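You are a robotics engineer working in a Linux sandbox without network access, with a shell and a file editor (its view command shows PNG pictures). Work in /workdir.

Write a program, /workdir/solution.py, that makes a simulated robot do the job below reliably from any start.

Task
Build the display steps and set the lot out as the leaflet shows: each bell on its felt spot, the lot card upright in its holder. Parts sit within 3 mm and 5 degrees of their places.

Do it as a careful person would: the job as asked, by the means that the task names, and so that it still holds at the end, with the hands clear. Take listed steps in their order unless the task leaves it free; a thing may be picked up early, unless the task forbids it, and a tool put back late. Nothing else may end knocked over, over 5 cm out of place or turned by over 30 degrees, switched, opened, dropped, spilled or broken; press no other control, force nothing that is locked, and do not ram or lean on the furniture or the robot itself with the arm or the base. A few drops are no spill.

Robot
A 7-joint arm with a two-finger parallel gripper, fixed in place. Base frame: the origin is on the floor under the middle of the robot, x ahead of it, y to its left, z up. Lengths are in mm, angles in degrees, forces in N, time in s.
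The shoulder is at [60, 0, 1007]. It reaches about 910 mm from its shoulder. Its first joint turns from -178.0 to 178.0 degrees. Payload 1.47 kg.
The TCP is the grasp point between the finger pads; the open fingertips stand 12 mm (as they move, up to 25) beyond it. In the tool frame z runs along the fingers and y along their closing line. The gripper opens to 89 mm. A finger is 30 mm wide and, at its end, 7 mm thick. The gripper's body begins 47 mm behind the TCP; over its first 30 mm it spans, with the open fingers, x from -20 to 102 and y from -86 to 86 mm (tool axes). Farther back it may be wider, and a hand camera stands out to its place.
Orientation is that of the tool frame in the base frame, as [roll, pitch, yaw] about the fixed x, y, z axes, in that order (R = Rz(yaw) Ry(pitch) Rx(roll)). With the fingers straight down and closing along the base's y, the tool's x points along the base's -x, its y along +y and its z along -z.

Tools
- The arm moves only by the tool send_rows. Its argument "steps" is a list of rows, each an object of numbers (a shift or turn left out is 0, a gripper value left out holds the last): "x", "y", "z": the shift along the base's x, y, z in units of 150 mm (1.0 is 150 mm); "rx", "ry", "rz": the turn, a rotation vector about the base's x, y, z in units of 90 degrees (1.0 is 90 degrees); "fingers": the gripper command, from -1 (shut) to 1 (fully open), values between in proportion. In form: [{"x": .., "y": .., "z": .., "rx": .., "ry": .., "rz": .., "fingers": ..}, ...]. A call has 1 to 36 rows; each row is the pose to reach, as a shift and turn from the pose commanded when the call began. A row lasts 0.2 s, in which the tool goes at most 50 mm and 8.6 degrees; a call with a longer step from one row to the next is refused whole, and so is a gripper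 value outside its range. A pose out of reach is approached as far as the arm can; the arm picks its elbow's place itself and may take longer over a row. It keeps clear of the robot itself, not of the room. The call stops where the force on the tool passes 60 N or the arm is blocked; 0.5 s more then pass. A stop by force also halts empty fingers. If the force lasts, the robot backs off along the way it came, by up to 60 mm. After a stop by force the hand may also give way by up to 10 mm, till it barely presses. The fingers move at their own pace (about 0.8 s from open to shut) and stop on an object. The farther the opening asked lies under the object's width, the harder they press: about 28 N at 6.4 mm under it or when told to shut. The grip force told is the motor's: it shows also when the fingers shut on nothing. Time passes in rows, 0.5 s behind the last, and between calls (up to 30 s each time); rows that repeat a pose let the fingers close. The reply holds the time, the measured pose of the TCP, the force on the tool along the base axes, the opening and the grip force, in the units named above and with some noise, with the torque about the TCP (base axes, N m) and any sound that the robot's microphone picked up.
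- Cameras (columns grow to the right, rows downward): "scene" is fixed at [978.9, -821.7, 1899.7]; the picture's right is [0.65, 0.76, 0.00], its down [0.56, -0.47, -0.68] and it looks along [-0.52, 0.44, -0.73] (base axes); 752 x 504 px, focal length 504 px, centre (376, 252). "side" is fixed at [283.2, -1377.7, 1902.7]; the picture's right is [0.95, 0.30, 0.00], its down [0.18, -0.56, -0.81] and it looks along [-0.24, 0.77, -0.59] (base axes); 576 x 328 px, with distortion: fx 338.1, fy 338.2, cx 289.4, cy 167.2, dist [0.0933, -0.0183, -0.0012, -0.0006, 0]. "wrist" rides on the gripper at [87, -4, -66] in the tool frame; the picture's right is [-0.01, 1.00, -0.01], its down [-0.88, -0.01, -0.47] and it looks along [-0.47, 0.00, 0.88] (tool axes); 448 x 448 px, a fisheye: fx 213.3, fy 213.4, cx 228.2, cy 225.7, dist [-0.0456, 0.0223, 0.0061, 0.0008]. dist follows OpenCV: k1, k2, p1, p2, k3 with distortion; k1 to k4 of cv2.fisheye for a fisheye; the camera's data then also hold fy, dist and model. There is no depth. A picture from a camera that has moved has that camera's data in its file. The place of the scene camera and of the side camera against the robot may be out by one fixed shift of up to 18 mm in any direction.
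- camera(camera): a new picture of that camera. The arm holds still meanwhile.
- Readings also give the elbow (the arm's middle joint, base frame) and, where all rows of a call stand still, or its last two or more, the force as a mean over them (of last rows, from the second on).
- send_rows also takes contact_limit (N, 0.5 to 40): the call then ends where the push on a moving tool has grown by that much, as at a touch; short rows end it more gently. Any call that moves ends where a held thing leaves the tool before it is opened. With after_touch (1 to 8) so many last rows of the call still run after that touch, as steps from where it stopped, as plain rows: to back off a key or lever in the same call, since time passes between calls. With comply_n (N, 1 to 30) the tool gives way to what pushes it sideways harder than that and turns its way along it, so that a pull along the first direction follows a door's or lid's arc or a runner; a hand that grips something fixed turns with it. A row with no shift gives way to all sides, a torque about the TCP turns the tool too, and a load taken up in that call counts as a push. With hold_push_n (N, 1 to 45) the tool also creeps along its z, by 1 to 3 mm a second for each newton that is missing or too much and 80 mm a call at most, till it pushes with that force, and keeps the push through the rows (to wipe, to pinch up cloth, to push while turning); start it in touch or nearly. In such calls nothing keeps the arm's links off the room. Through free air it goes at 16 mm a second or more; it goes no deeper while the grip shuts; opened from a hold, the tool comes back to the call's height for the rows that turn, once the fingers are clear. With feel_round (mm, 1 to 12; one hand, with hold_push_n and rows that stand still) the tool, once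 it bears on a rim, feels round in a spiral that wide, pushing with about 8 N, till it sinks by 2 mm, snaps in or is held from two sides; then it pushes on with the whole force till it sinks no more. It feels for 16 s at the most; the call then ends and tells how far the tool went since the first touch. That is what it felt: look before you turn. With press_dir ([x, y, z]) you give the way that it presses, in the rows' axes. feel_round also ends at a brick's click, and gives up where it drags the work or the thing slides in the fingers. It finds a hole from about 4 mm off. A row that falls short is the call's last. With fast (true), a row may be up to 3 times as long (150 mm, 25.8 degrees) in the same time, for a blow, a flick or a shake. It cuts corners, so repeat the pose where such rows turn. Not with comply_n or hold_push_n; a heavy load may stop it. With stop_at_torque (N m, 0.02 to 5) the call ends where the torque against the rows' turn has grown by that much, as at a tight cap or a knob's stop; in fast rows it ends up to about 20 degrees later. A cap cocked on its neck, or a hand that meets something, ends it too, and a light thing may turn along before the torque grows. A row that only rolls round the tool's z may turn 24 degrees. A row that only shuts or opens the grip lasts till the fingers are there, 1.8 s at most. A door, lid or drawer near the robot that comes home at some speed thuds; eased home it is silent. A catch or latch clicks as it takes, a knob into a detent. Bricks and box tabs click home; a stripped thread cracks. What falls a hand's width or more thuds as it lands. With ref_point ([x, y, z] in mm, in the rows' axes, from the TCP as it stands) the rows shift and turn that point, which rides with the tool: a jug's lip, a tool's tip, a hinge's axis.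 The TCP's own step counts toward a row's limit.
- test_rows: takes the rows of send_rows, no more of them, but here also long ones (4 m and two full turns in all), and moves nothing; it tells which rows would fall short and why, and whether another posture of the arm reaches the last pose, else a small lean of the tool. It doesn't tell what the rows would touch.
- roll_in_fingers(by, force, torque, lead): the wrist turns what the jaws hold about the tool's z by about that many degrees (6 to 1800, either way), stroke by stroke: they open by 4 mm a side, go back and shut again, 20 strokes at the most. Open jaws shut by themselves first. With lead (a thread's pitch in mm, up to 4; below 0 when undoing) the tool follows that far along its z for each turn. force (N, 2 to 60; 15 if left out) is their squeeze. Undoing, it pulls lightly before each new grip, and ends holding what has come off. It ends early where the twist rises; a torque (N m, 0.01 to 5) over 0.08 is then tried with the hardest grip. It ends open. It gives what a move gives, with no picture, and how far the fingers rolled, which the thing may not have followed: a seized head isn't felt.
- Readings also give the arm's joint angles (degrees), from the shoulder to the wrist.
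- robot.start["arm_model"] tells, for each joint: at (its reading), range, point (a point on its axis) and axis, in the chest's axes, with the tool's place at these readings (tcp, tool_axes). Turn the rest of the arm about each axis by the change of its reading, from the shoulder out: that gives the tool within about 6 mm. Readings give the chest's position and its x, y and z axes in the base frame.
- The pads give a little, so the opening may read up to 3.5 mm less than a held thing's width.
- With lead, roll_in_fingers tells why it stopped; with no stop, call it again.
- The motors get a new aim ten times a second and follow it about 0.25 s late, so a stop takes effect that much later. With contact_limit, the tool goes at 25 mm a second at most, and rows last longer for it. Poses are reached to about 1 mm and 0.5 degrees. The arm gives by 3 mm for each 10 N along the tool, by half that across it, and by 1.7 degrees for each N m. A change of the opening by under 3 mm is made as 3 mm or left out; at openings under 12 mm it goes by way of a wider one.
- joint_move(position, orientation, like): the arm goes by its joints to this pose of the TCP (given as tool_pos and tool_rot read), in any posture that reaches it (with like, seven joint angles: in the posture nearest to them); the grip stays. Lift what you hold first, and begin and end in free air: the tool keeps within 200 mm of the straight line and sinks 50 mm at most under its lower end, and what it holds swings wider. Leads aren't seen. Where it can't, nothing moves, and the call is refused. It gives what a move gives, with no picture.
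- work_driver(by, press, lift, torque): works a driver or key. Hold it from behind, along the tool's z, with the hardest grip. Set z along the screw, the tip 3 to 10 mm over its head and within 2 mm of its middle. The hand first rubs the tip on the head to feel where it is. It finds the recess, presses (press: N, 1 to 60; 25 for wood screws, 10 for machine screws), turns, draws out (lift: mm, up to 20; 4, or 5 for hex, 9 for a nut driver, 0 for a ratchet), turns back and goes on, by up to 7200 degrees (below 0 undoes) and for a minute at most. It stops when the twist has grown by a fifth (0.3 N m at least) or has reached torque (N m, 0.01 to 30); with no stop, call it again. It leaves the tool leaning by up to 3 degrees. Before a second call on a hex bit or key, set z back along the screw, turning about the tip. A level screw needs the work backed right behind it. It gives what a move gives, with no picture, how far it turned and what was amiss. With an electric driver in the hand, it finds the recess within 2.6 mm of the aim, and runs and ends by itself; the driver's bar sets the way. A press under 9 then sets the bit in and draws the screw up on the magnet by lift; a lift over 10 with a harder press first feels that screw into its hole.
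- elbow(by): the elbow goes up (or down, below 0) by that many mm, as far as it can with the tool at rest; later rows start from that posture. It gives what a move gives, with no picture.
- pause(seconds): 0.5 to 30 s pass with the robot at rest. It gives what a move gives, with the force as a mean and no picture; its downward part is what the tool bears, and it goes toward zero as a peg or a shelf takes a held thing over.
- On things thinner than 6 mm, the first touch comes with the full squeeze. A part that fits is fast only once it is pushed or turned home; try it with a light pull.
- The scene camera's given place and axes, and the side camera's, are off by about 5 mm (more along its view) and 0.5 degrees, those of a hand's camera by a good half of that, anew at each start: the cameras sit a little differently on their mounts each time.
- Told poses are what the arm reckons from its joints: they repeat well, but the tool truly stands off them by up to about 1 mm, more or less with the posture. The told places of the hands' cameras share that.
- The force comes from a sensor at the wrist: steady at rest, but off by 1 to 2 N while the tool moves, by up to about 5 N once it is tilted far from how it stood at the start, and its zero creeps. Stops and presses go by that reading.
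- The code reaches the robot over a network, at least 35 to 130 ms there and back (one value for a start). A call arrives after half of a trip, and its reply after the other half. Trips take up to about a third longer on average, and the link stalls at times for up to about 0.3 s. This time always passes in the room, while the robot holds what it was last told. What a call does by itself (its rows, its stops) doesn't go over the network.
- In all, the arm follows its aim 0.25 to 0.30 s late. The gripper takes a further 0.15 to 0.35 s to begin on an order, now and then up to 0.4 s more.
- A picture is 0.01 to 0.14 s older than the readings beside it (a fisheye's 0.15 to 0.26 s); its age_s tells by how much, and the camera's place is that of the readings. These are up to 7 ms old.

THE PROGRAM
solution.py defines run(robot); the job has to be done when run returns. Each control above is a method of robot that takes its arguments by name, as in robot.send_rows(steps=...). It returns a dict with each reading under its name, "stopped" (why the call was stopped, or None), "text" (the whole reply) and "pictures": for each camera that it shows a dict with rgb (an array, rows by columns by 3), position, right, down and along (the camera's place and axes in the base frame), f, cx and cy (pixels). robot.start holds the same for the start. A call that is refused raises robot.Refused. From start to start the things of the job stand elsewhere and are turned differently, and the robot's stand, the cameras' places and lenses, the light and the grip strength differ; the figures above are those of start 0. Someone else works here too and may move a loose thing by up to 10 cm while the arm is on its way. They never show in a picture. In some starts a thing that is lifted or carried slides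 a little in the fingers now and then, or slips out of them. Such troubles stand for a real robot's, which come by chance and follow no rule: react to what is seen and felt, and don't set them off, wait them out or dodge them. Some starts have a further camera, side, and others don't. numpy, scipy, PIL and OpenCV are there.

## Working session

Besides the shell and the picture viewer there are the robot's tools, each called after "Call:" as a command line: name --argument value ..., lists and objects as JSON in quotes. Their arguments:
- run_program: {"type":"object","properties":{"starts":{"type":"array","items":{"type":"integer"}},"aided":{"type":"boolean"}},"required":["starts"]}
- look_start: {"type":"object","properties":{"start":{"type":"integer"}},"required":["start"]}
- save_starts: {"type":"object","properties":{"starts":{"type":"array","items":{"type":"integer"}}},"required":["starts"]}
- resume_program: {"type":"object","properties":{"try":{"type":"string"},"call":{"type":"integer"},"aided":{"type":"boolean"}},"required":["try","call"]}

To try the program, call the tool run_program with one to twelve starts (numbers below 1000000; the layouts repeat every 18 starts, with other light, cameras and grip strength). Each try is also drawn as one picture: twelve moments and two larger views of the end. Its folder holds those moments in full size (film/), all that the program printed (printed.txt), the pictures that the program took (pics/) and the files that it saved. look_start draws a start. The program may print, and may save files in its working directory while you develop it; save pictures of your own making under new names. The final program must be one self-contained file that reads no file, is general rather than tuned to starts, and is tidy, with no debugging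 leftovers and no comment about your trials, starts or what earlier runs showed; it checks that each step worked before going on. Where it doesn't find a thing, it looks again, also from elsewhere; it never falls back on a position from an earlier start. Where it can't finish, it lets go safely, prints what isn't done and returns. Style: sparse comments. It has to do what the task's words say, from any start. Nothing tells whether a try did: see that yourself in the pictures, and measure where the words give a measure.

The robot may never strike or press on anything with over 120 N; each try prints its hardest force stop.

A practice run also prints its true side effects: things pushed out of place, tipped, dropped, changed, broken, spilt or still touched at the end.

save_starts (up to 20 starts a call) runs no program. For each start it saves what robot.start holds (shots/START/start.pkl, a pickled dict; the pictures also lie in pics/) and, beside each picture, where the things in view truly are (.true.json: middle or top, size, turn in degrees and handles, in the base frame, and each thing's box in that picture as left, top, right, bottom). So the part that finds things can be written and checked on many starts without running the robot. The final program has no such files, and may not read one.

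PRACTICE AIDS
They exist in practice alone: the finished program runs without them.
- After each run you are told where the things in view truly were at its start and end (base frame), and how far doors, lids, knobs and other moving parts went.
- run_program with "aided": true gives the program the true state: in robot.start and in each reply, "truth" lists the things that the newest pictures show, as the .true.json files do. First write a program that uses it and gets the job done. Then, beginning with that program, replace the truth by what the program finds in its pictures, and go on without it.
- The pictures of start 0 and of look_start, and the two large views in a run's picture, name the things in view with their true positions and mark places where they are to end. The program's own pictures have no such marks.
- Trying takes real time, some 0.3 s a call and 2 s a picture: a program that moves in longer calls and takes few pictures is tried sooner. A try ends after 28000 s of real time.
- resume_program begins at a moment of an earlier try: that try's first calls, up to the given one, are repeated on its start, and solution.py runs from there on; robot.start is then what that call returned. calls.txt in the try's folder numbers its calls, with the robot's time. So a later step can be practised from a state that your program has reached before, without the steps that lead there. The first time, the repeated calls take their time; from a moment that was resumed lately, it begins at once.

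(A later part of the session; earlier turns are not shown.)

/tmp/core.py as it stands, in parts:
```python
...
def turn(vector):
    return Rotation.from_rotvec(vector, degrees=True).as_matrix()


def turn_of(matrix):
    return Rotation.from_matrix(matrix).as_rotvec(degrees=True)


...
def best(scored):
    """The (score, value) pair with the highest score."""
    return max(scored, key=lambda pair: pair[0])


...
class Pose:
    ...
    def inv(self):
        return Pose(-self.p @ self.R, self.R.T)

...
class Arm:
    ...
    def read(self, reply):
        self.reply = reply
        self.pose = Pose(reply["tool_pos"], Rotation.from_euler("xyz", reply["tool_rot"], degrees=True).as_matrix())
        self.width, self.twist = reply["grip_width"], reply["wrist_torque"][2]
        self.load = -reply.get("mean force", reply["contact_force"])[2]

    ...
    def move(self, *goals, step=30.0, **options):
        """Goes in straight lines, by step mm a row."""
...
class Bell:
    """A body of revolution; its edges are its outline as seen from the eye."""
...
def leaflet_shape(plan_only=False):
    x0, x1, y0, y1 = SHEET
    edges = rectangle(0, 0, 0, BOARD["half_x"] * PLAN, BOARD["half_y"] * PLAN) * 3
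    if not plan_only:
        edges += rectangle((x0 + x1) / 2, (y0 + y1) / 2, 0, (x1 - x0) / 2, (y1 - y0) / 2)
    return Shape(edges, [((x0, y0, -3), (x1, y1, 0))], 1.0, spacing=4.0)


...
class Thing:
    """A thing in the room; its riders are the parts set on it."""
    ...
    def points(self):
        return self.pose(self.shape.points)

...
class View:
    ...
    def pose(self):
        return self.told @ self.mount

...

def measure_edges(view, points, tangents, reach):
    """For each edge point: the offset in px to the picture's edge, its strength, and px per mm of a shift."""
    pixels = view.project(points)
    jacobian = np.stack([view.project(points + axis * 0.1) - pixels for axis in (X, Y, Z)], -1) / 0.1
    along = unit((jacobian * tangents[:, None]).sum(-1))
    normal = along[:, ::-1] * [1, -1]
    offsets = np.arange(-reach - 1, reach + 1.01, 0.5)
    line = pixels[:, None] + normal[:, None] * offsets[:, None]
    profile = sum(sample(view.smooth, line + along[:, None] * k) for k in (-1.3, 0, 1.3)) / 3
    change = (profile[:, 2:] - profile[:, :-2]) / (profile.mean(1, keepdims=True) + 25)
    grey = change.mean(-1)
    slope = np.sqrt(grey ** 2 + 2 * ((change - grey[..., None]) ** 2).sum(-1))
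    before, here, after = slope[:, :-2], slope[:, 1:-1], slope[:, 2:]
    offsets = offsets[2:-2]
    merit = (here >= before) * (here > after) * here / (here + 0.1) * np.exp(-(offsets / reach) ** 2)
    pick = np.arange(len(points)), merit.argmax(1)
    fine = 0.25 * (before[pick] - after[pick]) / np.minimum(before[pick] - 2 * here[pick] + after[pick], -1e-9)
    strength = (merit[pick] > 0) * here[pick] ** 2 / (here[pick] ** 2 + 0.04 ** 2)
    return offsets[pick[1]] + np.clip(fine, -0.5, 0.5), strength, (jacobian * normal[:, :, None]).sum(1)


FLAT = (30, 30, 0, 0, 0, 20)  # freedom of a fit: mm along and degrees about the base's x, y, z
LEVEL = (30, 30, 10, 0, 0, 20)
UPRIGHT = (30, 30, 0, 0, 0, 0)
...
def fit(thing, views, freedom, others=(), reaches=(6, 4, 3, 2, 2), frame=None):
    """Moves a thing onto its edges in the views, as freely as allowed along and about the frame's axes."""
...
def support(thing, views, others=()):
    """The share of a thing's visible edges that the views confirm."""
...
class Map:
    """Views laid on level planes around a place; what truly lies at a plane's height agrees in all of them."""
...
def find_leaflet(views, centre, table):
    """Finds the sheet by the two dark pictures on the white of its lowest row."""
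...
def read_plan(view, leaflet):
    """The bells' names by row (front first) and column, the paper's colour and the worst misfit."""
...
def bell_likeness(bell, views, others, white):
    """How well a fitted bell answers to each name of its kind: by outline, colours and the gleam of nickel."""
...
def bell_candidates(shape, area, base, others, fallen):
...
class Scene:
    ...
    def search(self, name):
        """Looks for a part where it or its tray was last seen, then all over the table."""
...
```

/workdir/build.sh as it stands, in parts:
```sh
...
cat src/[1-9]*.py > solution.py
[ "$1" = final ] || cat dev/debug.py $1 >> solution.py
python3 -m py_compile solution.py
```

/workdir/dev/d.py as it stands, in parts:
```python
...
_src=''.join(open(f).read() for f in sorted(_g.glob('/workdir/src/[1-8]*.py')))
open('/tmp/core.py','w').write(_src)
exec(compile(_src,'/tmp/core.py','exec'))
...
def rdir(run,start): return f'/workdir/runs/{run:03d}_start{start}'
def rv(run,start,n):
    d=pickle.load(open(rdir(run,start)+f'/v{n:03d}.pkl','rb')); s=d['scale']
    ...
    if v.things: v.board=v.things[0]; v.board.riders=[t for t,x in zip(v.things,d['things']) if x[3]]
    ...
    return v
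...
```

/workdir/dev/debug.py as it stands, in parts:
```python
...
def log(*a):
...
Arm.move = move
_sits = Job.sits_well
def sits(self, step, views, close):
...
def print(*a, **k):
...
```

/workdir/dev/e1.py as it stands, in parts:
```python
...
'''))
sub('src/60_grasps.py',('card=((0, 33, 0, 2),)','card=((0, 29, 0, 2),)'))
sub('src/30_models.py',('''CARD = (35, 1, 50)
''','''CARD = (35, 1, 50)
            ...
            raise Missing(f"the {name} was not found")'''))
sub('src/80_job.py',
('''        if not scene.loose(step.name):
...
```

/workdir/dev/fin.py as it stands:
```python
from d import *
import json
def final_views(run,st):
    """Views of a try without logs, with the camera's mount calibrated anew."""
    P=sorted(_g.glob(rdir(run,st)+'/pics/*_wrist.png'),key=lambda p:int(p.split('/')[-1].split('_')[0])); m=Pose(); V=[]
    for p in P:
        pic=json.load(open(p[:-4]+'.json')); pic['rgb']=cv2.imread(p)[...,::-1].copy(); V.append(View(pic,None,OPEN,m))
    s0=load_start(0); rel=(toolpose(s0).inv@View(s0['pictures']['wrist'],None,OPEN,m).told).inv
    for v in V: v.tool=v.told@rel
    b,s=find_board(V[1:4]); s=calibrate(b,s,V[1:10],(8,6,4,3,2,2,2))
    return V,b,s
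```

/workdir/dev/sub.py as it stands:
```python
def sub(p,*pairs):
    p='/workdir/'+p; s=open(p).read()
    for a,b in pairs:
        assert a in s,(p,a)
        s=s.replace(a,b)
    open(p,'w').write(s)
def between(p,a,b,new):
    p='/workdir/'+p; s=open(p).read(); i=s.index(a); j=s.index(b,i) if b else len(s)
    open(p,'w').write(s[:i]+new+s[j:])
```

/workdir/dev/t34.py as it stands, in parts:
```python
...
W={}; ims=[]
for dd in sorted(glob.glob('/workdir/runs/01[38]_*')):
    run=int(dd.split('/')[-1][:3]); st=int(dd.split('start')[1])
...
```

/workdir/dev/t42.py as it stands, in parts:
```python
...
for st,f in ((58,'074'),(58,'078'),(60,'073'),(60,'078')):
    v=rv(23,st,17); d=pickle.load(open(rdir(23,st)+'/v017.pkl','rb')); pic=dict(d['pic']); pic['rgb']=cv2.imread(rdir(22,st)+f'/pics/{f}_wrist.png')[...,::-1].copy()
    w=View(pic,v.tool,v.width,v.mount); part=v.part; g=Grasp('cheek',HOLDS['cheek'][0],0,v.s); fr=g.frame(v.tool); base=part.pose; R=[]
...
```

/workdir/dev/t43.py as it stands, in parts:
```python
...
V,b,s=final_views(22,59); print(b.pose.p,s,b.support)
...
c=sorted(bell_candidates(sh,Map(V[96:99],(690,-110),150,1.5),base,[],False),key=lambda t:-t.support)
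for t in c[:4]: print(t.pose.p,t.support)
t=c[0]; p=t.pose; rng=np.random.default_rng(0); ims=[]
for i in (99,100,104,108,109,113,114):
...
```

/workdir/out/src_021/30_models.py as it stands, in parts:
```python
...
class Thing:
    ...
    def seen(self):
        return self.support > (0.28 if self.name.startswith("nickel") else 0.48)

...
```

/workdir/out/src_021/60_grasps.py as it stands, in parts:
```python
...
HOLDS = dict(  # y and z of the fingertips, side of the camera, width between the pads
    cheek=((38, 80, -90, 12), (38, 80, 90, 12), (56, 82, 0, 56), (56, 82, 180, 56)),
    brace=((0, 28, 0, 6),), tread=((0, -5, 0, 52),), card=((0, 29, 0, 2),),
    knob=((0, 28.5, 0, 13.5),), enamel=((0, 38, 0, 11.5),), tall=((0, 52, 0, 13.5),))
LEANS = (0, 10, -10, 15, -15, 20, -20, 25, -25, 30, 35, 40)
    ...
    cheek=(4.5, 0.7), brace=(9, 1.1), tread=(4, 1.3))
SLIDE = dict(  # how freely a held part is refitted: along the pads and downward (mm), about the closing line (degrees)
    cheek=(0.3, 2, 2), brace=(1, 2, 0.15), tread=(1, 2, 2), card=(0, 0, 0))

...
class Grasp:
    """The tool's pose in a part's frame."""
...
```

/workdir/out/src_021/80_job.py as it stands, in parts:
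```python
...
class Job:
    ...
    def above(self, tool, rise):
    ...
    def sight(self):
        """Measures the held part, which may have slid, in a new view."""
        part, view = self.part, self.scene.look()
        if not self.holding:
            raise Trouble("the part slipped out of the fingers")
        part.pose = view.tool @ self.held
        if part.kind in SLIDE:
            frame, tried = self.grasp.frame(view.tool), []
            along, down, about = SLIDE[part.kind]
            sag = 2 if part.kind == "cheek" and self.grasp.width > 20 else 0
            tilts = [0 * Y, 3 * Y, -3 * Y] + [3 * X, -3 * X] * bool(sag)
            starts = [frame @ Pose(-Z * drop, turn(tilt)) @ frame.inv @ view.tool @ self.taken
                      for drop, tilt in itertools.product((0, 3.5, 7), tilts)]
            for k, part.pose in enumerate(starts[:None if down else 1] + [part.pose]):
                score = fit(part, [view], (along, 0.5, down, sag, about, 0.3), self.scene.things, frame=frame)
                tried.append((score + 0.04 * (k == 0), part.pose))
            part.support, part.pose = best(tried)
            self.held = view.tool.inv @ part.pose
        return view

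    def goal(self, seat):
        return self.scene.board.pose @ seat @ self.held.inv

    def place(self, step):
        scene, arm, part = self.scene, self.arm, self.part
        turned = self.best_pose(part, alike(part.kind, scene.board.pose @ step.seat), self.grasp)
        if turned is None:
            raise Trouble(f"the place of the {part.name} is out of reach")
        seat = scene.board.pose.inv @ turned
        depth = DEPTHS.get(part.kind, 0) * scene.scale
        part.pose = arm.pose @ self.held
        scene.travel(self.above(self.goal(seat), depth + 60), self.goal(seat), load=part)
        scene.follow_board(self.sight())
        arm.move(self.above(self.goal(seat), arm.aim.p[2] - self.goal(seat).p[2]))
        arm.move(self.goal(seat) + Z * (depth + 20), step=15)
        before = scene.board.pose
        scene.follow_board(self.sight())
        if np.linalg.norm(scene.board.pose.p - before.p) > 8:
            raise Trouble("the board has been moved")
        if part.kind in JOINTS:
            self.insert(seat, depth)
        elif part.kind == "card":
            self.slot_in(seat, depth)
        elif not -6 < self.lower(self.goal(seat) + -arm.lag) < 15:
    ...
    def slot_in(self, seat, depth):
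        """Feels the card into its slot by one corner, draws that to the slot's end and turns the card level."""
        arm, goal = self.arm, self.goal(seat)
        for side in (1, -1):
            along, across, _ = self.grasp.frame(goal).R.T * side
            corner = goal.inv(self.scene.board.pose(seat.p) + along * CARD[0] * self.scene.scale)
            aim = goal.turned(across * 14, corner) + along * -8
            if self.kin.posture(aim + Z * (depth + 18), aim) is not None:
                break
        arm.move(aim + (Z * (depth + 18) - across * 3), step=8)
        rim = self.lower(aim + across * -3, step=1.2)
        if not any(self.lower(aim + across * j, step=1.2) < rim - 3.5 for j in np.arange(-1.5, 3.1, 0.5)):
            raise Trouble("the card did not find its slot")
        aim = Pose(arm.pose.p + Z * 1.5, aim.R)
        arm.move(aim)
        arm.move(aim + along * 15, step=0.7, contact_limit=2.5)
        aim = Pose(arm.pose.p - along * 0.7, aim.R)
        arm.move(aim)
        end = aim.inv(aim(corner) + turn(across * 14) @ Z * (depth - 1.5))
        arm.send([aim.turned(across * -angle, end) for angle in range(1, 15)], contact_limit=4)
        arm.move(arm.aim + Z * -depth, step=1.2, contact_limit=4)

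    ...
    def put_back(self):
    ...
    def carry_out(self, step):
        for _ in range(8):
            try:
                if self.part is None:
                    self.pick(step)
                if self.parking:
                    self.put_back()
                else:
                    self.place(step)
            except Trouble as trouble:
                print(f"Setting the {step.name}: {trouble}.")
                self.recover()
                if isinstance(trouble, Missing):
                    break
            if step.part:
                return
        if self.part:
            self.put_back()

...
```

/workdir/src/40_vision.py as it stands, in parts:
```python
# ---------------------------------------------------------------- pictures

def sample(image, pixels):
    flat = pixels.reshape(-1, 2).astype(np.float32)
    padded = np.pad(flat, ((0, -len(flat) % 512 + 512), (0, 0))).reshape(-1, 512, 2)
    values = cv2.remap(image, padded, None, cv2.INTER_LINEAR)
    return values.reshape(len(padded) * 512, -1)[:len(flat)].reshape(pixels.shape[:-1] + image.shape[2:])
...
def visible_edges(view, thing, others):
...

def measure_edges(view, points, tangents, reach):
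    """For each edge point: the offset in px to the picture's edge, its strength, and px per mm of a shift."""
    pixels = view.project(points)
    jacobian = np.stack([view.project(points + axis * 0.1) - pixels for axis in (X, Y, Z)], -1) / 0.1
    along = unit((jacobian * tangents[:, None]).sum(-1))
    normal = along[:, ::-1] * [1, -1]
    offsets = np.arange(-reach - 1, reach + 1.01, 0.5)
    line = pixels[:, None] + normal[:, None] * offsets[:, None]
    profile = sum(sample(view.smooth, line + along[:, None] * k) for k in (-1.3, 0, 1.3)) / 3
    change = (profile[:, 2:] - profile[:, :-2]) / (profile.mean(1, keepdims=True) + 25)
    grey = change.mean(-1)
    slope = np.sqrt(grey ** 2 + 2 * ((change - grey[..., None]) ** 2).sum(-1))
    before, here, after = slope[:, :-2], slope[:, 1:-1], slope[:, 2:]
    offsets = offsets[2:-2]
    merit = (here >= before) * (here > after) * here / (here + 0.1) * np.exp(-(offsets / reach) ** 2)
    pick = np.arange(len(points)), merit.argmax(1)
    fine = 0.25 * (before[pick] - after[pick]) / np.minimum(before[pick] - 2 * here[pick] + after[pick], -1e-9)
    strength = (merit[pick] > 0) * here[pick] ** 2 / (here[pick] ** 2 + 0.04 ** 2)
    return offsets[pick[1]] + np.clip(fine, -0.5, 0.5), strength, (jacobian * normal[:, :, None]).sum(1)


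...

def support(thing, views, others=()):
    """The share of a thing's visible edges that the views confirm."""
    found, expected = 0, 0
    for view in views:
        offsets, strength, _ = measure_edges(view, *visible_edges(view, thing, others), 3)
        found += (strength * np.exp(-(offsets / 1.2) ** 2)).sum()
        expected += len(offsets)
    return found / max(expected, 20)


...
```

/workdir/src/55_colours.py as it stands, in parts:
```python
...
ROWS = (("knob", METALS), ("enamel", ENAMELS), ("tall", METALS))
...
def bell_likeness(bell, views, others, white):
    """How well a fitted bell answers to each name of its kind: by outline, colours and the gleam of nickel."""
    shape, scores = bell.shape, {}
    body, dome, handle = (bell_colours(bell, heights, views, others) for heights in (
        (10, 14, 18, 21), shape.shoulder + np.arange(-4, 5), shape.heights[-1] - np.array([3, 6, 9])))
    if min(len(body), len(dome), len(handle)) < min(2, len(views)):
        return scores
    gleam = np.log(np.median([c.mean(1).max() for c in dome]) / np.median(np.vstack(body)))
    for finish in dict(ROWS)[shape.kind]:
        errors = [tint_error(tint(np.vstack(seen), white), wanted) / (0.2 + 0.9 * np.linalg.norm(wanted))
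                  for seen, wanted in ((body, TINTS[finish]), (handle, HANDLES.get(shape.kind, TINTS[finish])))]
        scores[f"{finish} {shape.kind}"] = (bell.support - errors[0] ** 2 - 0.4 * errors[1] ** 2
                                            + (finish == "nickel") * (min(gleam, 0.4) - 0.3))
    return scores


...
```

View /workdir/out/b.png

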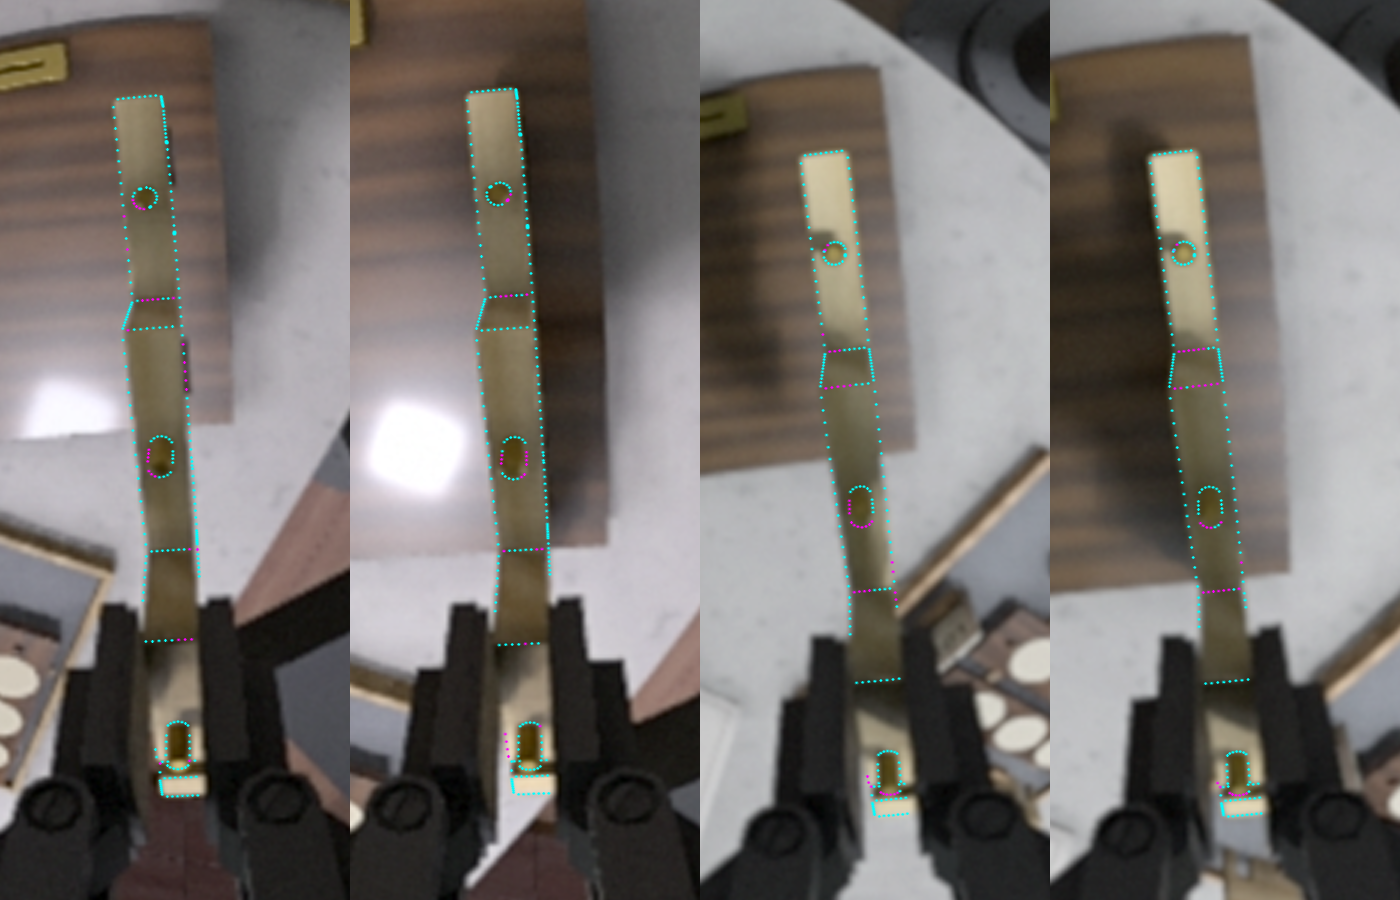

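```bash
cd /workdir/dev; sed -i 's/^import json/import json, glob as _g/; s/load_start(0)/load_start(st)/' fin.py; grep -n "def load_start" -A3 common.py; ls ../shots | tr '\n' ' '
```

```text
2:def load_start(i): return pickle.load(open(f'/workdir/shots/{i}/start.pkl','rb'))
3-def truth(i):
4-    out=[]
5-    for c in ('scene','side','wrist'):
0 1 10 11 12 13 14 15 16 17 2 3 4 5 6 7 8 9 
```

Call:
save_starts --starts '[59,63]'

```text
shots/59: start.pkl, pics/000_scene.true.json, pics/000_wrist.true.json, pics/000_side.true.json
shots/63: start.pkl, pics/000_scene.true.json, pics/000_wrist.true.json, pics/000_side.true.json
```

```bash
cd /workdir/dev; python3 t43.py
```

```text
[476.92 245.02 749.28] 0.9899357285201145 0.8451832207208023
[605.45  40.07 739.77] 0.8355366972300395
[780.96  17.33 739.77] 0.35942445774370213
[ 691.11 -132.22  739.77] 0.3581977344402355
[761.73  -5.28 739.77] 0.34878676926284574
99 0.81 0.92 [-0.4 -0.3  0. ] empty [0.01 0.01 0.02 0.02 0.09 0.1  0.14 0.17 0.22 0.25 0.31 0.35]
100 0.21 0.33 [ 0.3 -0.5  0. ] empty [0.   0.   0.   0.   0.   0.   0.01 0.06 0.07 0.07 0.12 0.12]
104 0.79 0.90 [-0.4 -0.4  0. ] empty [0.01 0.01 0.02 0.02 0.09 0.11 0.17 0.19 0.24 0.26 0.31 0.34]
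108 0.80 0.91 [-0.3 -0.5  0. ] empty [0.   0.   0.01 0.01 0.02 0.09 0.14 0.16 0.17 0.24 0.24 0.34]
109 0.00 0.00 [0. 0. 0.] empty [0.   0.   0.   0.   0.   0.   0.   0.01 0.08 0.09 0.09 0.1 ]
113 0.83 0.83 [ 0.1 -0.3 -0. ] empty [0.2  0.21 0.22 0.23 0.25 0.26 0.27 0.28 0.32 0.36 0.4  0.51]
114 0.87 0.92 [-0.2 -0.6 -0. ] empty [0.   0.   0.   0.   0.   0.13 0.2  0.24 0.29 0.3  0.34 0.36]
```

View /workdir/out/b.png

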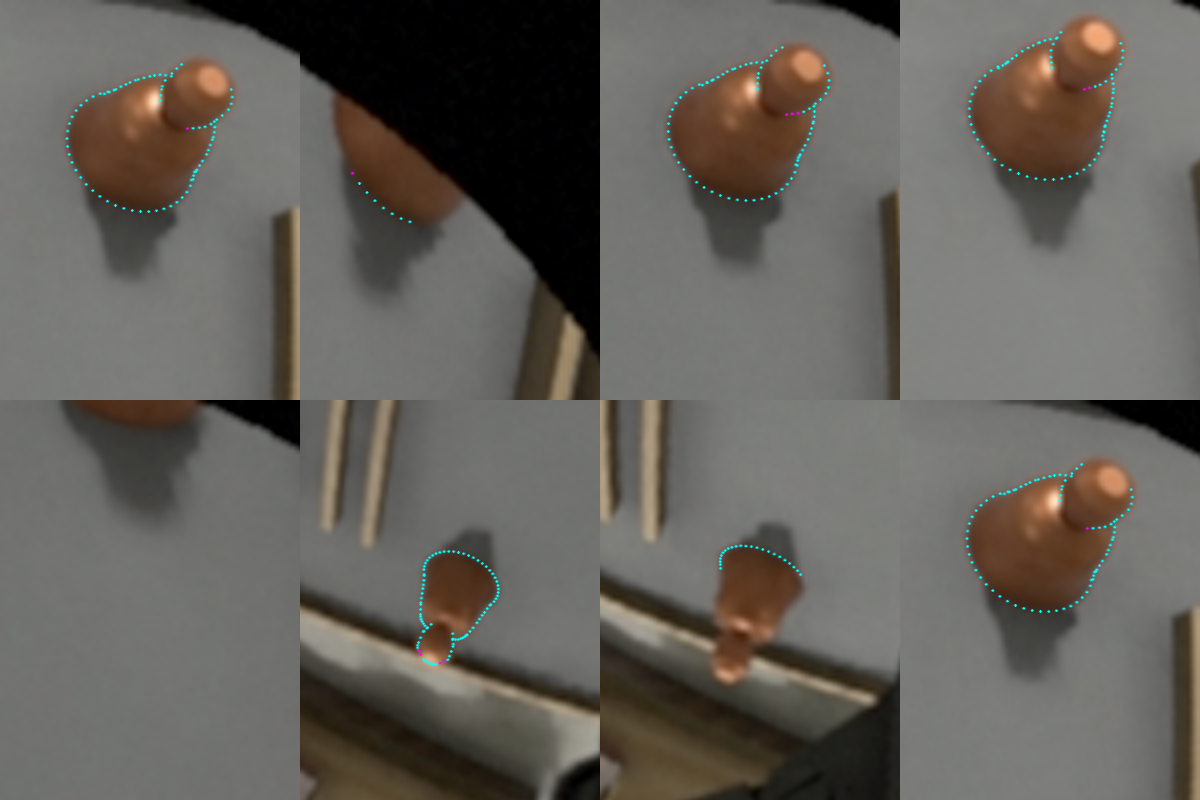

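```bash
cd /workdir/dev; python3 - <<'EOF'
s=open('t43.py').read()
s=s.replace("t=c[0]; p=t.pose;","""
for i in (95,99,100,104,108,109,113,114): print(i,V[i].tool.p-Z*base,V[i].tool.tilt)
for v in V[113:115]: v.width=29
t=Thing('nickel knob',sh,Pose(np.r_[V[114].tool.p[:2],base])); print(fit(t,V[113:115],UPRIGHT),t.pose.p,[round(support(t,[v]),2) for v in V[96:99]+V[101:104]+V[105:108]])
p=t.pose;""")
open('t43.py','w').write(s)
EOF
python3 t43.py
```

```text
[476.92 245.02 749.28] 0.9899357285201145 0.8451832207208023
[605.45  40.07 739.77] 0.8355366972300395
[780.96  17.33 739.77] 0.35942445774370213
[ 691.11 -132.22  739.77] 0.3581977344402355
[761.73  -5.28 739.77] 0.34878676926284574
95 [674.94 -78.85  98.55] 179.713842346081
99 [ 684.65 -130.14  128.73] 179.7380039383098
100 [ 687.8  -136.56   63.41] 179.860630249748
104 [ 684.26 -130.09  128.9 ] 179.95704226991
108 [ 685.74 -128.79  129.27] 179.78158774014295
109 [ 689.35 -132.25   64.12] 179.73200508849683
113 [ 691.39 -133.29  163.73] 179.9699129755494
114 [ 691.68 -133.41   98.83] 179.94783364075258
0.46309833803343103 [ 691.41 -132.95  739.77] [np.float64(0.28), np.float64(0.3), np.float64(0.44), np.float64(0.41), np.float64(0.43), np.float64(0.33), np.float64(0.47), np.float64(0.36), np.float64(0.31)]
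99 0.27 0.30 [-0.7  0.8  0. ] empty [0.01 0.01 0.01 0.01 0.02 0.1  0.1  0.13 0.15 0.15 0.16 0.2 ]
100 0.44 0.44 [-0.3  0.1  0. ] empty [0.01 0.01 0.01 0.01 0.06 0.07 0.08 0.1  0.2  0.25 0.36 0.49]
104 0.26 0.28 [-0.8  0.5  0. ] empty [0.01 0.01 0.01 0.01 0.01 0.09 0.13 0.13 0.14 0.17 0.2  0.23]
108 0.23 0.29 [-0.6  0.9  0. ] empty [0.01 0.01 0.01 0.02 0.02 0.12 0.14 0.14 0.15 0.16 0.17 0.25]
109 0.36 0.40 [-0.3  0.7  0. ] empty [0.01 0.01 0.02 0.02 0.07 0.07 0.14 0.15 0.16 0.24 0.27 0.65]
113 0.46 0.46 [-0.1 -0.   0. ] empty [0.01 0.01 0.01 0.06 0.07 0.08 0.14 0.17 0.17 0.19 0.2  0.26]
114 0.47 0.47 [0. 0. 0.] empty [0.01 0.01 0.07 0.07 0.09 0.11 0.12 0.13 0.14 0.14 0.18 0.19]
```

View /workdir/out/b.png

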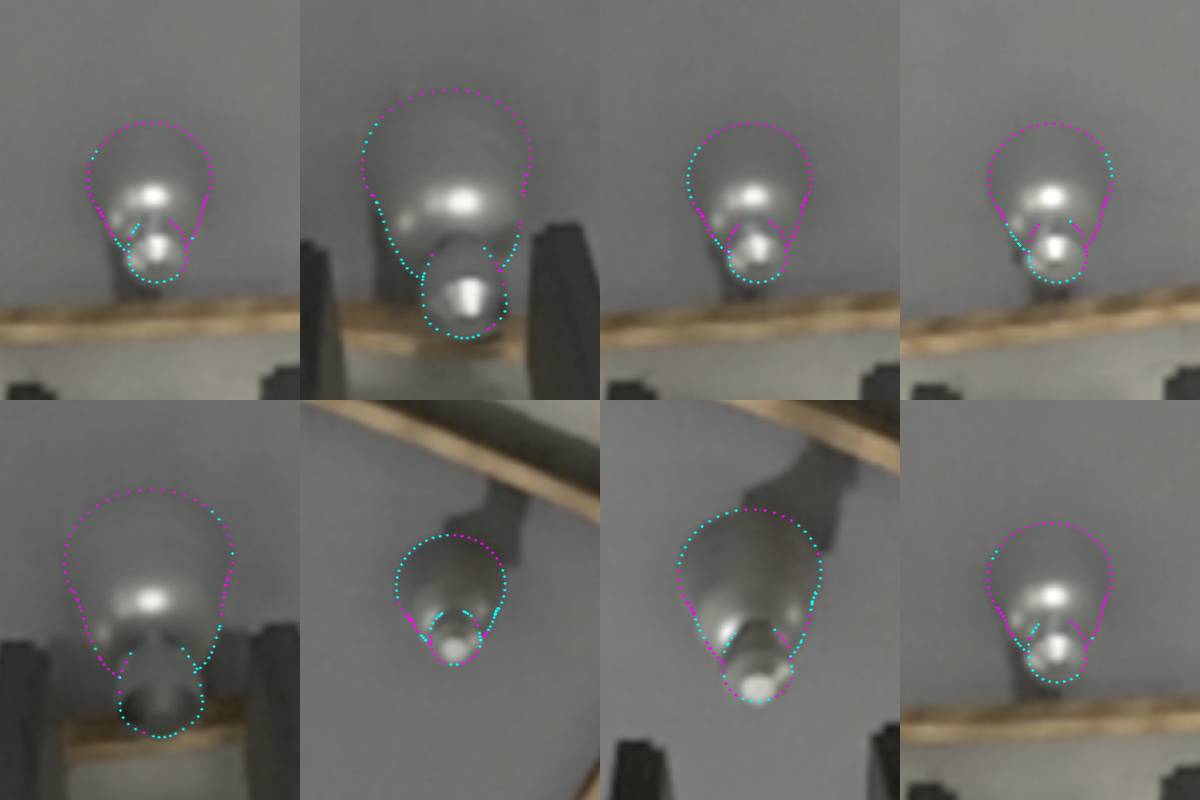

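```bash
cd /workdir/dev; cat > t44.py <<'EOF'
from fin import *
V,b,s=final_views(22,59)
L=find_leaflet(V[1:4],b.pose.p,b.pose.p[2]-16*s); fit(L,V[1:4]+V[10:11],LEVEL,(),(4,3,2)); pl=Thing('plan',leaflet_shape(True),L.pose); fit(pl,V[10:11],(2,2,2,0,0,0),(),(3,2,2)); plan,white,mis=read_plan(V[10],pl)
sh=Bell('knob',s); base=b.pose.p[2]-9.6*s
for i in (96,101,105,110):
    W=V[i:i+3]
    c=[(bell_likeness(t,W,[],white).get('nickel knob',-9),t) for t in bell_candidates(sh,Map(W,(690,-110),260,1.5),base,[],True)]
    c.sort(key=lambda x:-x[0]); print(i)
    for sc,t in c[:6]: print('   %.2f %.2f'%(sc,t.support),t.pose.p.round(),int(t.pose.tilt))
EOF
python3 t44.py; cd ..; grep -h "spot" runs/0{13,14,15,16,17,18,19,20,21}*/log.txt | grep -oE "(nickel|brass|copper|red|green|blue) (knob|tall|enamel) [0-9.]+ \[[^]]*\] [0-9]+" | awk '{t=$NF; if (t>45) print "fallen",$1,$2,$3}' ; grep -h "spot" runs/0{13,18,19,20,21}*/log.txt | grep -oE "nickel (knob|tall) [0-9.]+" | sort -k3 | head -12 | tr '\n' ';'
```

```text
96
   0.49 0.40 [ 716. -157.  756.] 104
   0.45 0.36 [ 691. -132.  740.] 0
   0.35 0.26 [ 688. -130.  740.] 0
   0.29 0.40 [782.  19. 755.] 104
   0.23 0.42 [677.  68. 756.] 103
   0.14 0.31 [490. -41. 755.] 104
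101
   0.52 0.43 [ 715. -158.  756.] 103
   0.44 0.40 [780.  17. 740.] 0
   0.39 0.30 [ 691. -131.  740.] 0
   0.38 0.29 [ 691. -130.  740.] 0
   0.25 0.38 [782.  20. 756.] 103
   0.25 0.39 [685.  60. 740.] 0
105
   0.48 0.38 [ 691. -133.  740.] 0
   0.47 0.38 [ 691. -133.  740.] 0
   0.47 0.37 [ 715. -159.  756.] 103
   0.24 0.35 [797.  33. 755.] 104
   0.23 0.41 [698.  96. 756.] 103
   0.21 0.37 [663.  50. 755.] 104
110
   0.55 0.45 [ 692. -133.  740.] 0
   0.53 0.43 [ 691. -133.  740.] 0
   0.49 0.40 [ 715. -158.  756.] 103
   0.39 0.41 [779.  16. 740.] 0
   0.23 0.47 [787.   3. 755.] 104
   0.20 0.42 [699.  93. 756.] 103
fallen copper knob 0.86
nickel knob 0.40;nickel knob 0.41;nickel knob 0.42;nickel knob 0.42;nickel knob 0.42;nickel knob 0.43;nickel knob 0.43;nickel knob 0.44;nickel knob 0.45;nickel knob 0.45;nickel knob 0.45;nickel knob 0.45;
```

```bash
cd /workdir; grep -h "spot v12 tall" runs/0{18,19,20,21}*/log.txt | grep -oE "nickel knob [0-9.]+" | sort -k3 | awk '{print $3}' | tr '\n' ' '; grep -h "spot v12 tall" runs/0{18,19,20,21}*/log.txt | wc -l;  grep -h "spot v12 tall" runs/0{18,19,20,21}*/log.txt | grep -oE "nickel tall [0-9.]+" | sort -k3 | awk '{print $3}' | tr '\n' ' '; cd dev; cat > t45.py <<'EOF'
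import d
from fin import *
import glob
src=open('/tmp/core.py').read(); a=src.index('def measure_edges'); b_=src.index('FLAT = (')
exec(src[a:b_].replace('0.04 ** 2','FLOOR[0] ** 2'),d.__dict__); d.FLOOR=F=[0.04]
def noise(v):
    g=v.smooth[124:324,124:324]; c=(g[1:]-g[:-1])/(g[1:]+25); c=cv2.blur(c,(3,1)); gr=c.mean(-1)
    return np.percentile(np.sqrt(gr**2+2*((c-gr[...,None])**2).sum(-1)),30)
def test(tag,W,true,things,s,base,white,centre):
    sh=Bell('knob',s); F[0]=0.04
    C=list(bell_candidates(sh,Map(W,centre,260,1.5),base,things,True)); out=[]
    C=[c for c in C if all(np.linalg.norm(t.points.mean(0)-c.points.mean(0))>20 for t in things) and bell_likeness(c,W,things,white).get('nickel knob',-9)>0]
    for f in (0.04,0.025,0.015):
        F[0]=f; R=[-1,-1,-1]
        for c in C:
            c.support=fit(c,W,FLAT if c.fallen else UPRIGHT,things,(3,2,2)); sc=bell_likeness(c,W,things,white).get('nickel knob',-9)
            k=0 if np.linalg.norm(c.pose.p-true)<5 else 1 if np.linalg.norm(c.pose.p-true)<50 else 2
            R[k]=max(R[k],sc)
        out.append('%.2f near %.2f far %.2f'%tuple(R))
    print(tag,'noise %.4f'%np.mean([noise(v) for v in W]),' | '.join(out),flush=True)
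import sys
if sys.argv[1]=='0':
    V,b,s=final_views(22,59)
    L=find_leaflet(V[1:4],b.pose.p,b.pose.p[2]-16*s); fit(L,V[1:4]+V[10:11],LEVEL,(),(4,3,2)); pl=Thing('plan',leaflet_shape(True),L.pose); fit(pl,V[10:11],(2,2,2,0,0,0),(),(3,2,2)); plan,white,mis=read_plan(V[10],pl)
    base=b.pose.p[2]-9.6*s
    for i in (96,101,105,110): test(i,V[i:i+3],np.array([691.4,-133,base]),[b],s,base,white,(690,-110))
for dd in sorted(glob.glob('/workdir/runs/0'+('18' if sys.argv[1]=='1' else '21')+'_*')):
    run,st=int(dd.split('/')[-1][:3]),int(dd.split('start')[1]); W=[rv(run,st,n) for n in (10,11,12)]; v=rv(run,st,13)
    t=[t for t in v.things if t.name=='nickel knob']
    if t: test(st,W,t[0].pose.p,[x for x in v.things if x is not t[0]],v.s,t[0].pose.p[2],v.white,t[0].pose.p)
EOF
python3 t45.py 0 > /tmp/a.txt & sleep 2; python3 t45.py 1; wait; cat /tmp/a.txt
```

```text
0.45 0.46 0.47 0.48 0.48 0.49 0.49 0.49 0.50 0.50 0.51 0.52 0.52 0.53 0.53 0.53 0.53 0.55 0.55 0.56 0.57 0.58 0.58 0.58 0.58 0.59 0.59 0.60 0.61 0.61 0.61 0.63 0.64 0.67 0.68 0.69 37
0.59 0.60 0.61 0.61 0.64 0.65 0.65 0.65 0.65 0.65 0.66 0.68 0.68 0.68 0.68 0.69 0.69 0.69 0.70 0.70 0.70 0.70 0.71 0.72 0.73 0.73 0.73 0.74 0.74 0.75 0.75 0.75 0.76 0.76 0.77 0.77 0.82 18 noise 0.0102 0.53 near 0.48 far 0.20 | 0.61 near 0.54 far 0.24 | 0.67 near 0.59 far 0.28
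19 noise 0.0103 0.64 near 0.52 far 0.25 | 0.71 near 0.56 far 0.30 | 0.75 near 0.60 far 0.36
20 noise 0.0061 0.59 near 0.03 far 0.49 | 0.66 near 0.04 far 0.53 | 0.70 near 0.04 far 0.56
21 noise 0.0070 0.60 near 0.08 far 0.39 | 0.65 near 0.11 far 0.46 | 0.69 near 0.14 far 0.47
22 noise 0.0088 0.47 near -1.00 far 0.49 | 0.55 near -1.00 far 0.54 | 0.63 near -1.00 far 0.57
23 noise 0.0084 0.53 near 0.15 far 0.26 | 0.62 near 0.21 far 0.30 | 0.69 near 0.27 far 0.34
24 noise 0.0091 0.67 near 0.44 far 0.43 | 0.74 near 0.49 far 0.50 | 0.78 near 0.53 far 0.56
26 noise 0.0099 0.58 near 0.46 far 0.29 | 0.66 near 0.51 far 0.37 | 0.71 near 0.56 far 0.42
27 noise 0.0081 0.55 near -1.00 far 0.50 | 0.64 near -1.00 far 0.55 | 0.70 near -1.00 far 0.59
28 noise 0.0074 0.48 near -1.00 far 0.20 | 0.55 near -1.00 far 0.25 | 0.61 near -1.00 far 0.30
29 noise 0.0136 0.49 near -1.00 far 0.55 | 0.57 near -1.00 far 0.59 | 0.62 near -1.00 far 0.61
96 noise 0.0039 0.45 near 0.50 far 0.27 | 0.52 near 0.54 far 0.32 | 0.59 near 0.58 far 0.34
101 noise 0.0034 0.49 near 0.52 far 0.44 | 0.57 near 0.57 far 0.48 | 0.64 near 0.61 far 0.54
105 noise 0.0034 0.47 near 0.46 far 0.25 | 0.56 near 0.51 far 0.32 | 0.63 near 0.55 far 0.34
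110 noise 0.0034 0.55 near 0.49 far 0.40 | 0.64 near 0.54 far 0.45 | 0.71 near 0.58 far 0.44
46 noise 0.0091 0.53 near -1.00 far 0.31 | 0.62 near -1.00 far 0.36 | 0.69 near -1.00 far 0.45
47 noise 0.0070 0.49 near -1.00 far 0.29 | 0.57 near -1.00 far 0.35 | 0.64 near -1.00 far 0.42
48 noise 0.0065 0.58 near 0.16 far 0.37 | 0.66 near 0.25 far 0.43 | 0.70 near 0.29 far 0.46
49 noise 0.0074 0.59 near 0.40 far 0.29 | 0.65 near 0.44 far 0.33 | 0.70 near 0.50 far 0.37
50 noise 0.0076 0.57 near 0.33 far 0.43 | 0.64 near 0.37 far 0.47 | 0.69 near 0.41 far 0.49
51 noise 0.0074 0.69 near 0.28 far 0.25 | 0.76 near 0.32 far 0.29 | 0.81 near 0.33 far 0.41
52 noise 0.0113 0.49 near 0.31 far 0.31 | 0.56 near 0.37 far 0.39 | 0.62 near 0.43 far 0.46
53 noise 0.0100 0.58 near -1.00 far 0.43 | 0.65 near 0.38 far 0.50 | 0.69 near -1.00 far 0.55
54 noise 0.0072 0.50 near 0.47 far 0.16 | 0.57 near 0.51 far 0.17 | 0.62 near 0.56 far 0.22
55 noise 0.0113 0.55 near 0.48 far 0.35 | 0.63 near 0.52 far 0.37 | 0.68 near 0.54 far 0.43
```

```bash
cd /workdir/dev; python3 - <<'EOF'
from sub import *
sub('src/40_vision.py',("def measure_edges(view, points, tangents, reach):","def measure_edges(view, points, tangents, reach, contrast=CONTRAST):"),
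 ("0.04 ** 2)","contrast ** 2)"),
 ("# ---------------------------------------------------------------- pictures\n\n","# ---------------------------------------------------------------- pictures\n\nCONTRAST = 0.04  # at which an edge counts half\n\n\n"),
 ("def support(thing, views, others=()):","def support(thing, views, others=(), contrast=CONTRAST):"),
 ("*visible_edges(view, thing, others), 3)","*visible_edges(view, thing, others), 3, contrast)"))
sub('src/55_colours.py',
 ('by outline, colours and the gleam of nickel."""','by outline and colours; nickel is faint but gleams."""'),
 ("    for finish in dict(ROWS)[shape.kind]:\n","    nickel = support(bell, views, others, 0.015) + min(gleam, 0.4) - 0.36\n    for finish in dict(ROWS)[shape.kind]:\n"),
 ("""        scores[f"{finish} {shape.kind}"] = (bell.support - errors[0] ** 2 - 0.4 * errors[1] ** 2
                                            + (finish == "nickel") * (min(gleam, 0.4) - 0.3))
""","""        doubt = errors[0] ** 2 + 0.4 * errors[1] ** 2 + 0.06 * bell.fallen
        scores[f"{finish} {shape.kind}"] = (nickel if finish == "nickel" else bell.support) - doubt
"""))
sub('src/30_models.py',("(0.28 if self.name","(0.22 if self.name"))
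between('src/80_job.py',"        if part.kind in SLIDE:\n            frame, tried","    def goal(self, seat):",'''        if part.kind in SLIDE:
            self.refit(part, view)
            self.held = view.tool.inv @ part.pose
        return view

    def refit(self, part, view):
        """Fits the held part from where it was, from short slides and, if none fits well, from long ones."""
        frame = self.grasp.frame(view.tool)
        along, down, about, farthest = SLIDE[part.kind]
        sag = 2 if part.kind == "cheek" and self.grasp.width > 20 else 0
        tilts = [0 * Y] + [3 * Y, -3 * Y] * bool(about) + [3 * X, -3 * X] * bool(sag)

        def fitted(pose, doubt, play):
            part.pose = pose
            return fit(part, [view], (play, 0.5, down, sag, about, 0.3), self.scene.things, frame=frame) - doubt, part.pose

        tried = [fitted(part.pose, 0.04, along)]
        for drop in np.arange(0, farthest + 1, 3.5):
            far = drop > 8
            if far and best(tried)[0] > 0.8:
                break
            for shift, tilt in itertools.product((0, 0.13, -0.13, 0.26, -0.26) if far else [0], tilts):
                slid = frame @ Pose((X * shift - Z) * drop, turn(tilt)) @ frame.inv @ view.tool @ self.taken
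                tried.append(fitted(slid, 0.04 * (drop > 0 or tilt.any()) + 0.02 * far, along + far))
        part.support, part.pose = best(tried)

''')
sub('src/60_grasps.py',("""SLIDE = dict(  # how freely a held part is refitted: along the pads and downward (mm), about the closing line (degrees)
    cheek=(0.3, 2, 2), brace=(1, 2, 0.15), tread=(1, 2, 2), card=(0, 0, 0))""",
"""SLIDE = dict(  # how freely a held part is refitted along the pads, downward and about the closing line; its longest slide
    cheek=(0.3, 2, 2, 25), brace=(1, 2, 0.15, 18), tread=(1, 2, 2, 11), card=(0, 0, 0, 0))"""))
EOF
cat > t46.py <<'EOF'
from fin import *
import glob,re,sys,types
def job_for(v,taken,line):
    w=line.split(); lean=float(w[w.index('lean')+1]); side=float(w[w.index('side')+1]); part=v.part
    G=[Grasp(part.kind,h,l,v.s) for h in HOLDS[part.kind] for l in LEANS]
    g=min(G,key=lambda g:np.linalg.norm(turn_of((taken@g.pose).R)))
    j=Job.__new__(Job); j.grasp=g; j.taken=taken; j.scene=types.SimpleNamespace(things=v.things); return j
def report(tag,j,v,old):
    t0=time.process_time(); j.refit(v.part,v); f=j.grasp.frame(v.tool); c=f.inv@v.part.pose@j.taken.inv@v.tool.inv@f
    if old is None or np.abs(c.p-old).max()>1.0: print(tag,v.part.name,'%.2f'%v.part.support,c.p.round(1),turn_of(c.R).round(1),'old',old,'%.1fs'%(time.process_time()-t0),flush=True)
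    return time.process_time()-t0
if sys.argv[1]=='23':
  for st,f in ((58,'074'),(58,'078'),(60,'073'),(60,'078')):
    v=rv(23,st,16); v.rgb=cv2.imread(rdir(22,st)+f'/pics/{f}_wrist.png')[...,::-1].astype(np.float32); v.smooth=cv2.GaussianBlur(v.rgb,(0,0),.7)
    report((st,f),job_for(v,v.held,'lean 0 side 0'),v,None)
T=[]
for run in map(int,sys.argv[1:]):
  for dd in sorted(glob.glob(f'/workdir/runs/{run:03d}_*')):
    st=int(dd.split('start')[1]); taken=None
    for l in open(dd+'/log.txt'):
        if ' pick ' in l: pick=l; taken=None; k=0
        m=re.search(r'held v(\d+) (cheek|brace|tread) [\d.]+ \[([^]]*)\]',l)
        if m and k<3:
            v=rv(run,st,int(m[1])); taken=taken or v.held; k+=1
            T.append(report((run,st,v.n),job_for(v,taken,pick),v,np.array(m[3].split(),float)))
print(len(T),np.mean(T))
EOF
python3 t46.py 23 21 > /tmp/a.txt 2>&1 & sleep 2; python3 t46.py 18; wait; cat /tmp/a.txt
```

```text
(18, 22, 35) brace 0.81 [ -2.3  -0.8 -15.4] [ 0.   3.  -0.1] old [-1.3 -0.6 -7.8] 0.7s
198 1.0142171078484845
(58, '074') cheek 0.64 [  4.7  -0.2 -23.5] [ 0.  -2.9  0.1] old None 2.9s
(58, '078') cheek 0.74 [  4.8   0.4 -23.2] [ 0.  -1.3 -0.2] old None 2.8s
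(60, '073') cheek 0.64 [  6.7  -0.3 -22. ] [ 0.  -1.6 -0.1] old None 2.5s
(60, '078') cheek 0.72 [  6.7  -0.5 -21.9] [-0.  -1.5 -0.2] old None 2.5s
(23, 60, 23) cheek 0.70 [  3.8  -0.  -18.2] [ 0.   0.2 -0.1] old [ 0.7  0.  -9.1] 2.6s
(23, 60, 24) cheek 0.72 [  2.8   0.  -18.4] [-0.   0.3  0. ] old [  0.1   0.2 -13.5] 2.7s
(23, 60, 25) cheek 0.70 [  3.    0.3 -18.5] [ 0.  -1.  -0.1] old [  0.5   0.5 -13.8] 2.6s
192 1.0436676648229162
```

```bash
cd /workdir; for f in runs/0{18,21}_*/log.txt; do grep "touch card" $f | sed 's/.*\[//; s/\].*//' | awk '{printf "%s ", $3}'; grep "sits1 card" $f | awk '{printf " | %s %s", $5,$NF}'; echo; done; cd dev; python3 - <<'EOF'
from sub import *
sub('src/80_job.py',("+ 0.02 * far","+ 0.04 * far"),
("        arm.move(self.goal(seat) + Z * (depth + 20), step=15)\n","        arm.move(self.above(self.goal(seat), depth + 35), step=15)\n        arm.move(self.goal(seat) + Z * (depth + 20), step=5, contact_limit=4)\n"),
("""        for _ in range(8):
            try:
                if self.part is None:
""","""        for attempt in range(10):
            try:
                if self.part and attempt % 2 == 0:  # it may sit badly in the fingers
                    self.put_back()
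                if self.part is None:
"""))
EOF
```

```text
5.7 6.2 17.3 7.7 0.5 8.5  | True 0.77
5.1 11.3 1.8 -0.5 9.8  | True 0.79
18.2 17.9 17.9 18. 8.2 -0.4 9.8  | True 1.52
17.6 17.4 17.5 17.5 17.6 8.3 -0.2 8.5  | True 3.25
18. 17.9 17.7 17.8 8.1 -0.3 9.4  | False 4.34 | True 0.97
18.4 18.3 18.3 8.4 -0.3 9.1  | True 2.93

17.7 17.7 17.7 17.9 8.9 -0.1 8.1  | False 4.51 | True 3.22
18.5 18.5 18.6 8.3 0.4 8.5  | True 0.32

17.4 17.6 17.6 17.7 7.8 -0.3 9.1  | True 1.14
18.5 18.4 18.3 8.3 0.1 9.2  | True 2.05
17.9 17.6 7.8 0. 9.1  | True 3.08
18.6 18.5 18.5 8.6 0.5 8.4  | True 2.68
18.1 18.1 18.1 18. 18. 17.8 8.4 0. 8.3  | True 0.77
18.1 18. 18.1 18.1 8.3 -0.2 8.8  | True 1.34
18.3 18.3 18.5 8.5 0.2 8.6  | True 1.49
18. 18. 18. 18.1 8.6 -0.2 8.6  | True 2.96
17. 17.3 17.2 7.6 0.5 8.  | True 0.20
17.8 17.8 8.1 0.2 8.1  | True 0.83
18. 18.1 18.1 18.1 8.4 0. 8.6  | True 0.20
18.3 18.4 18. 9. -0.3 8.3  | True 1.02
```

```bash
cd /workdir/dev; python3 - <<'EOF'
from sub import *
sub('src/80_job.py',("        end = aim.inv(aim(corner) + turn(across * 14) @ Z * (depth - 1.5))\n",
"        slide = max(rim - depth - 1, 0)\n        end = aim.inv(aim(corner) + turn(across * 14) @ Z * (depth - 1.5 - slide))\n"))
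sub('dev/debug.py',("_sits = Job.sits_well","_back = Job.put_back\ndef back(self):\n    log('TEXT put back', self.part.name, 'parking' * bool(self.parking)); _back(self)\nJob.put_back = back\n_sits = Job.sits_well"))
EOF
cd ..; ./build.sh final; python3 dev/lint.py; ./build.sh
```

```text
unused local seen_from focal
1629 lines
```

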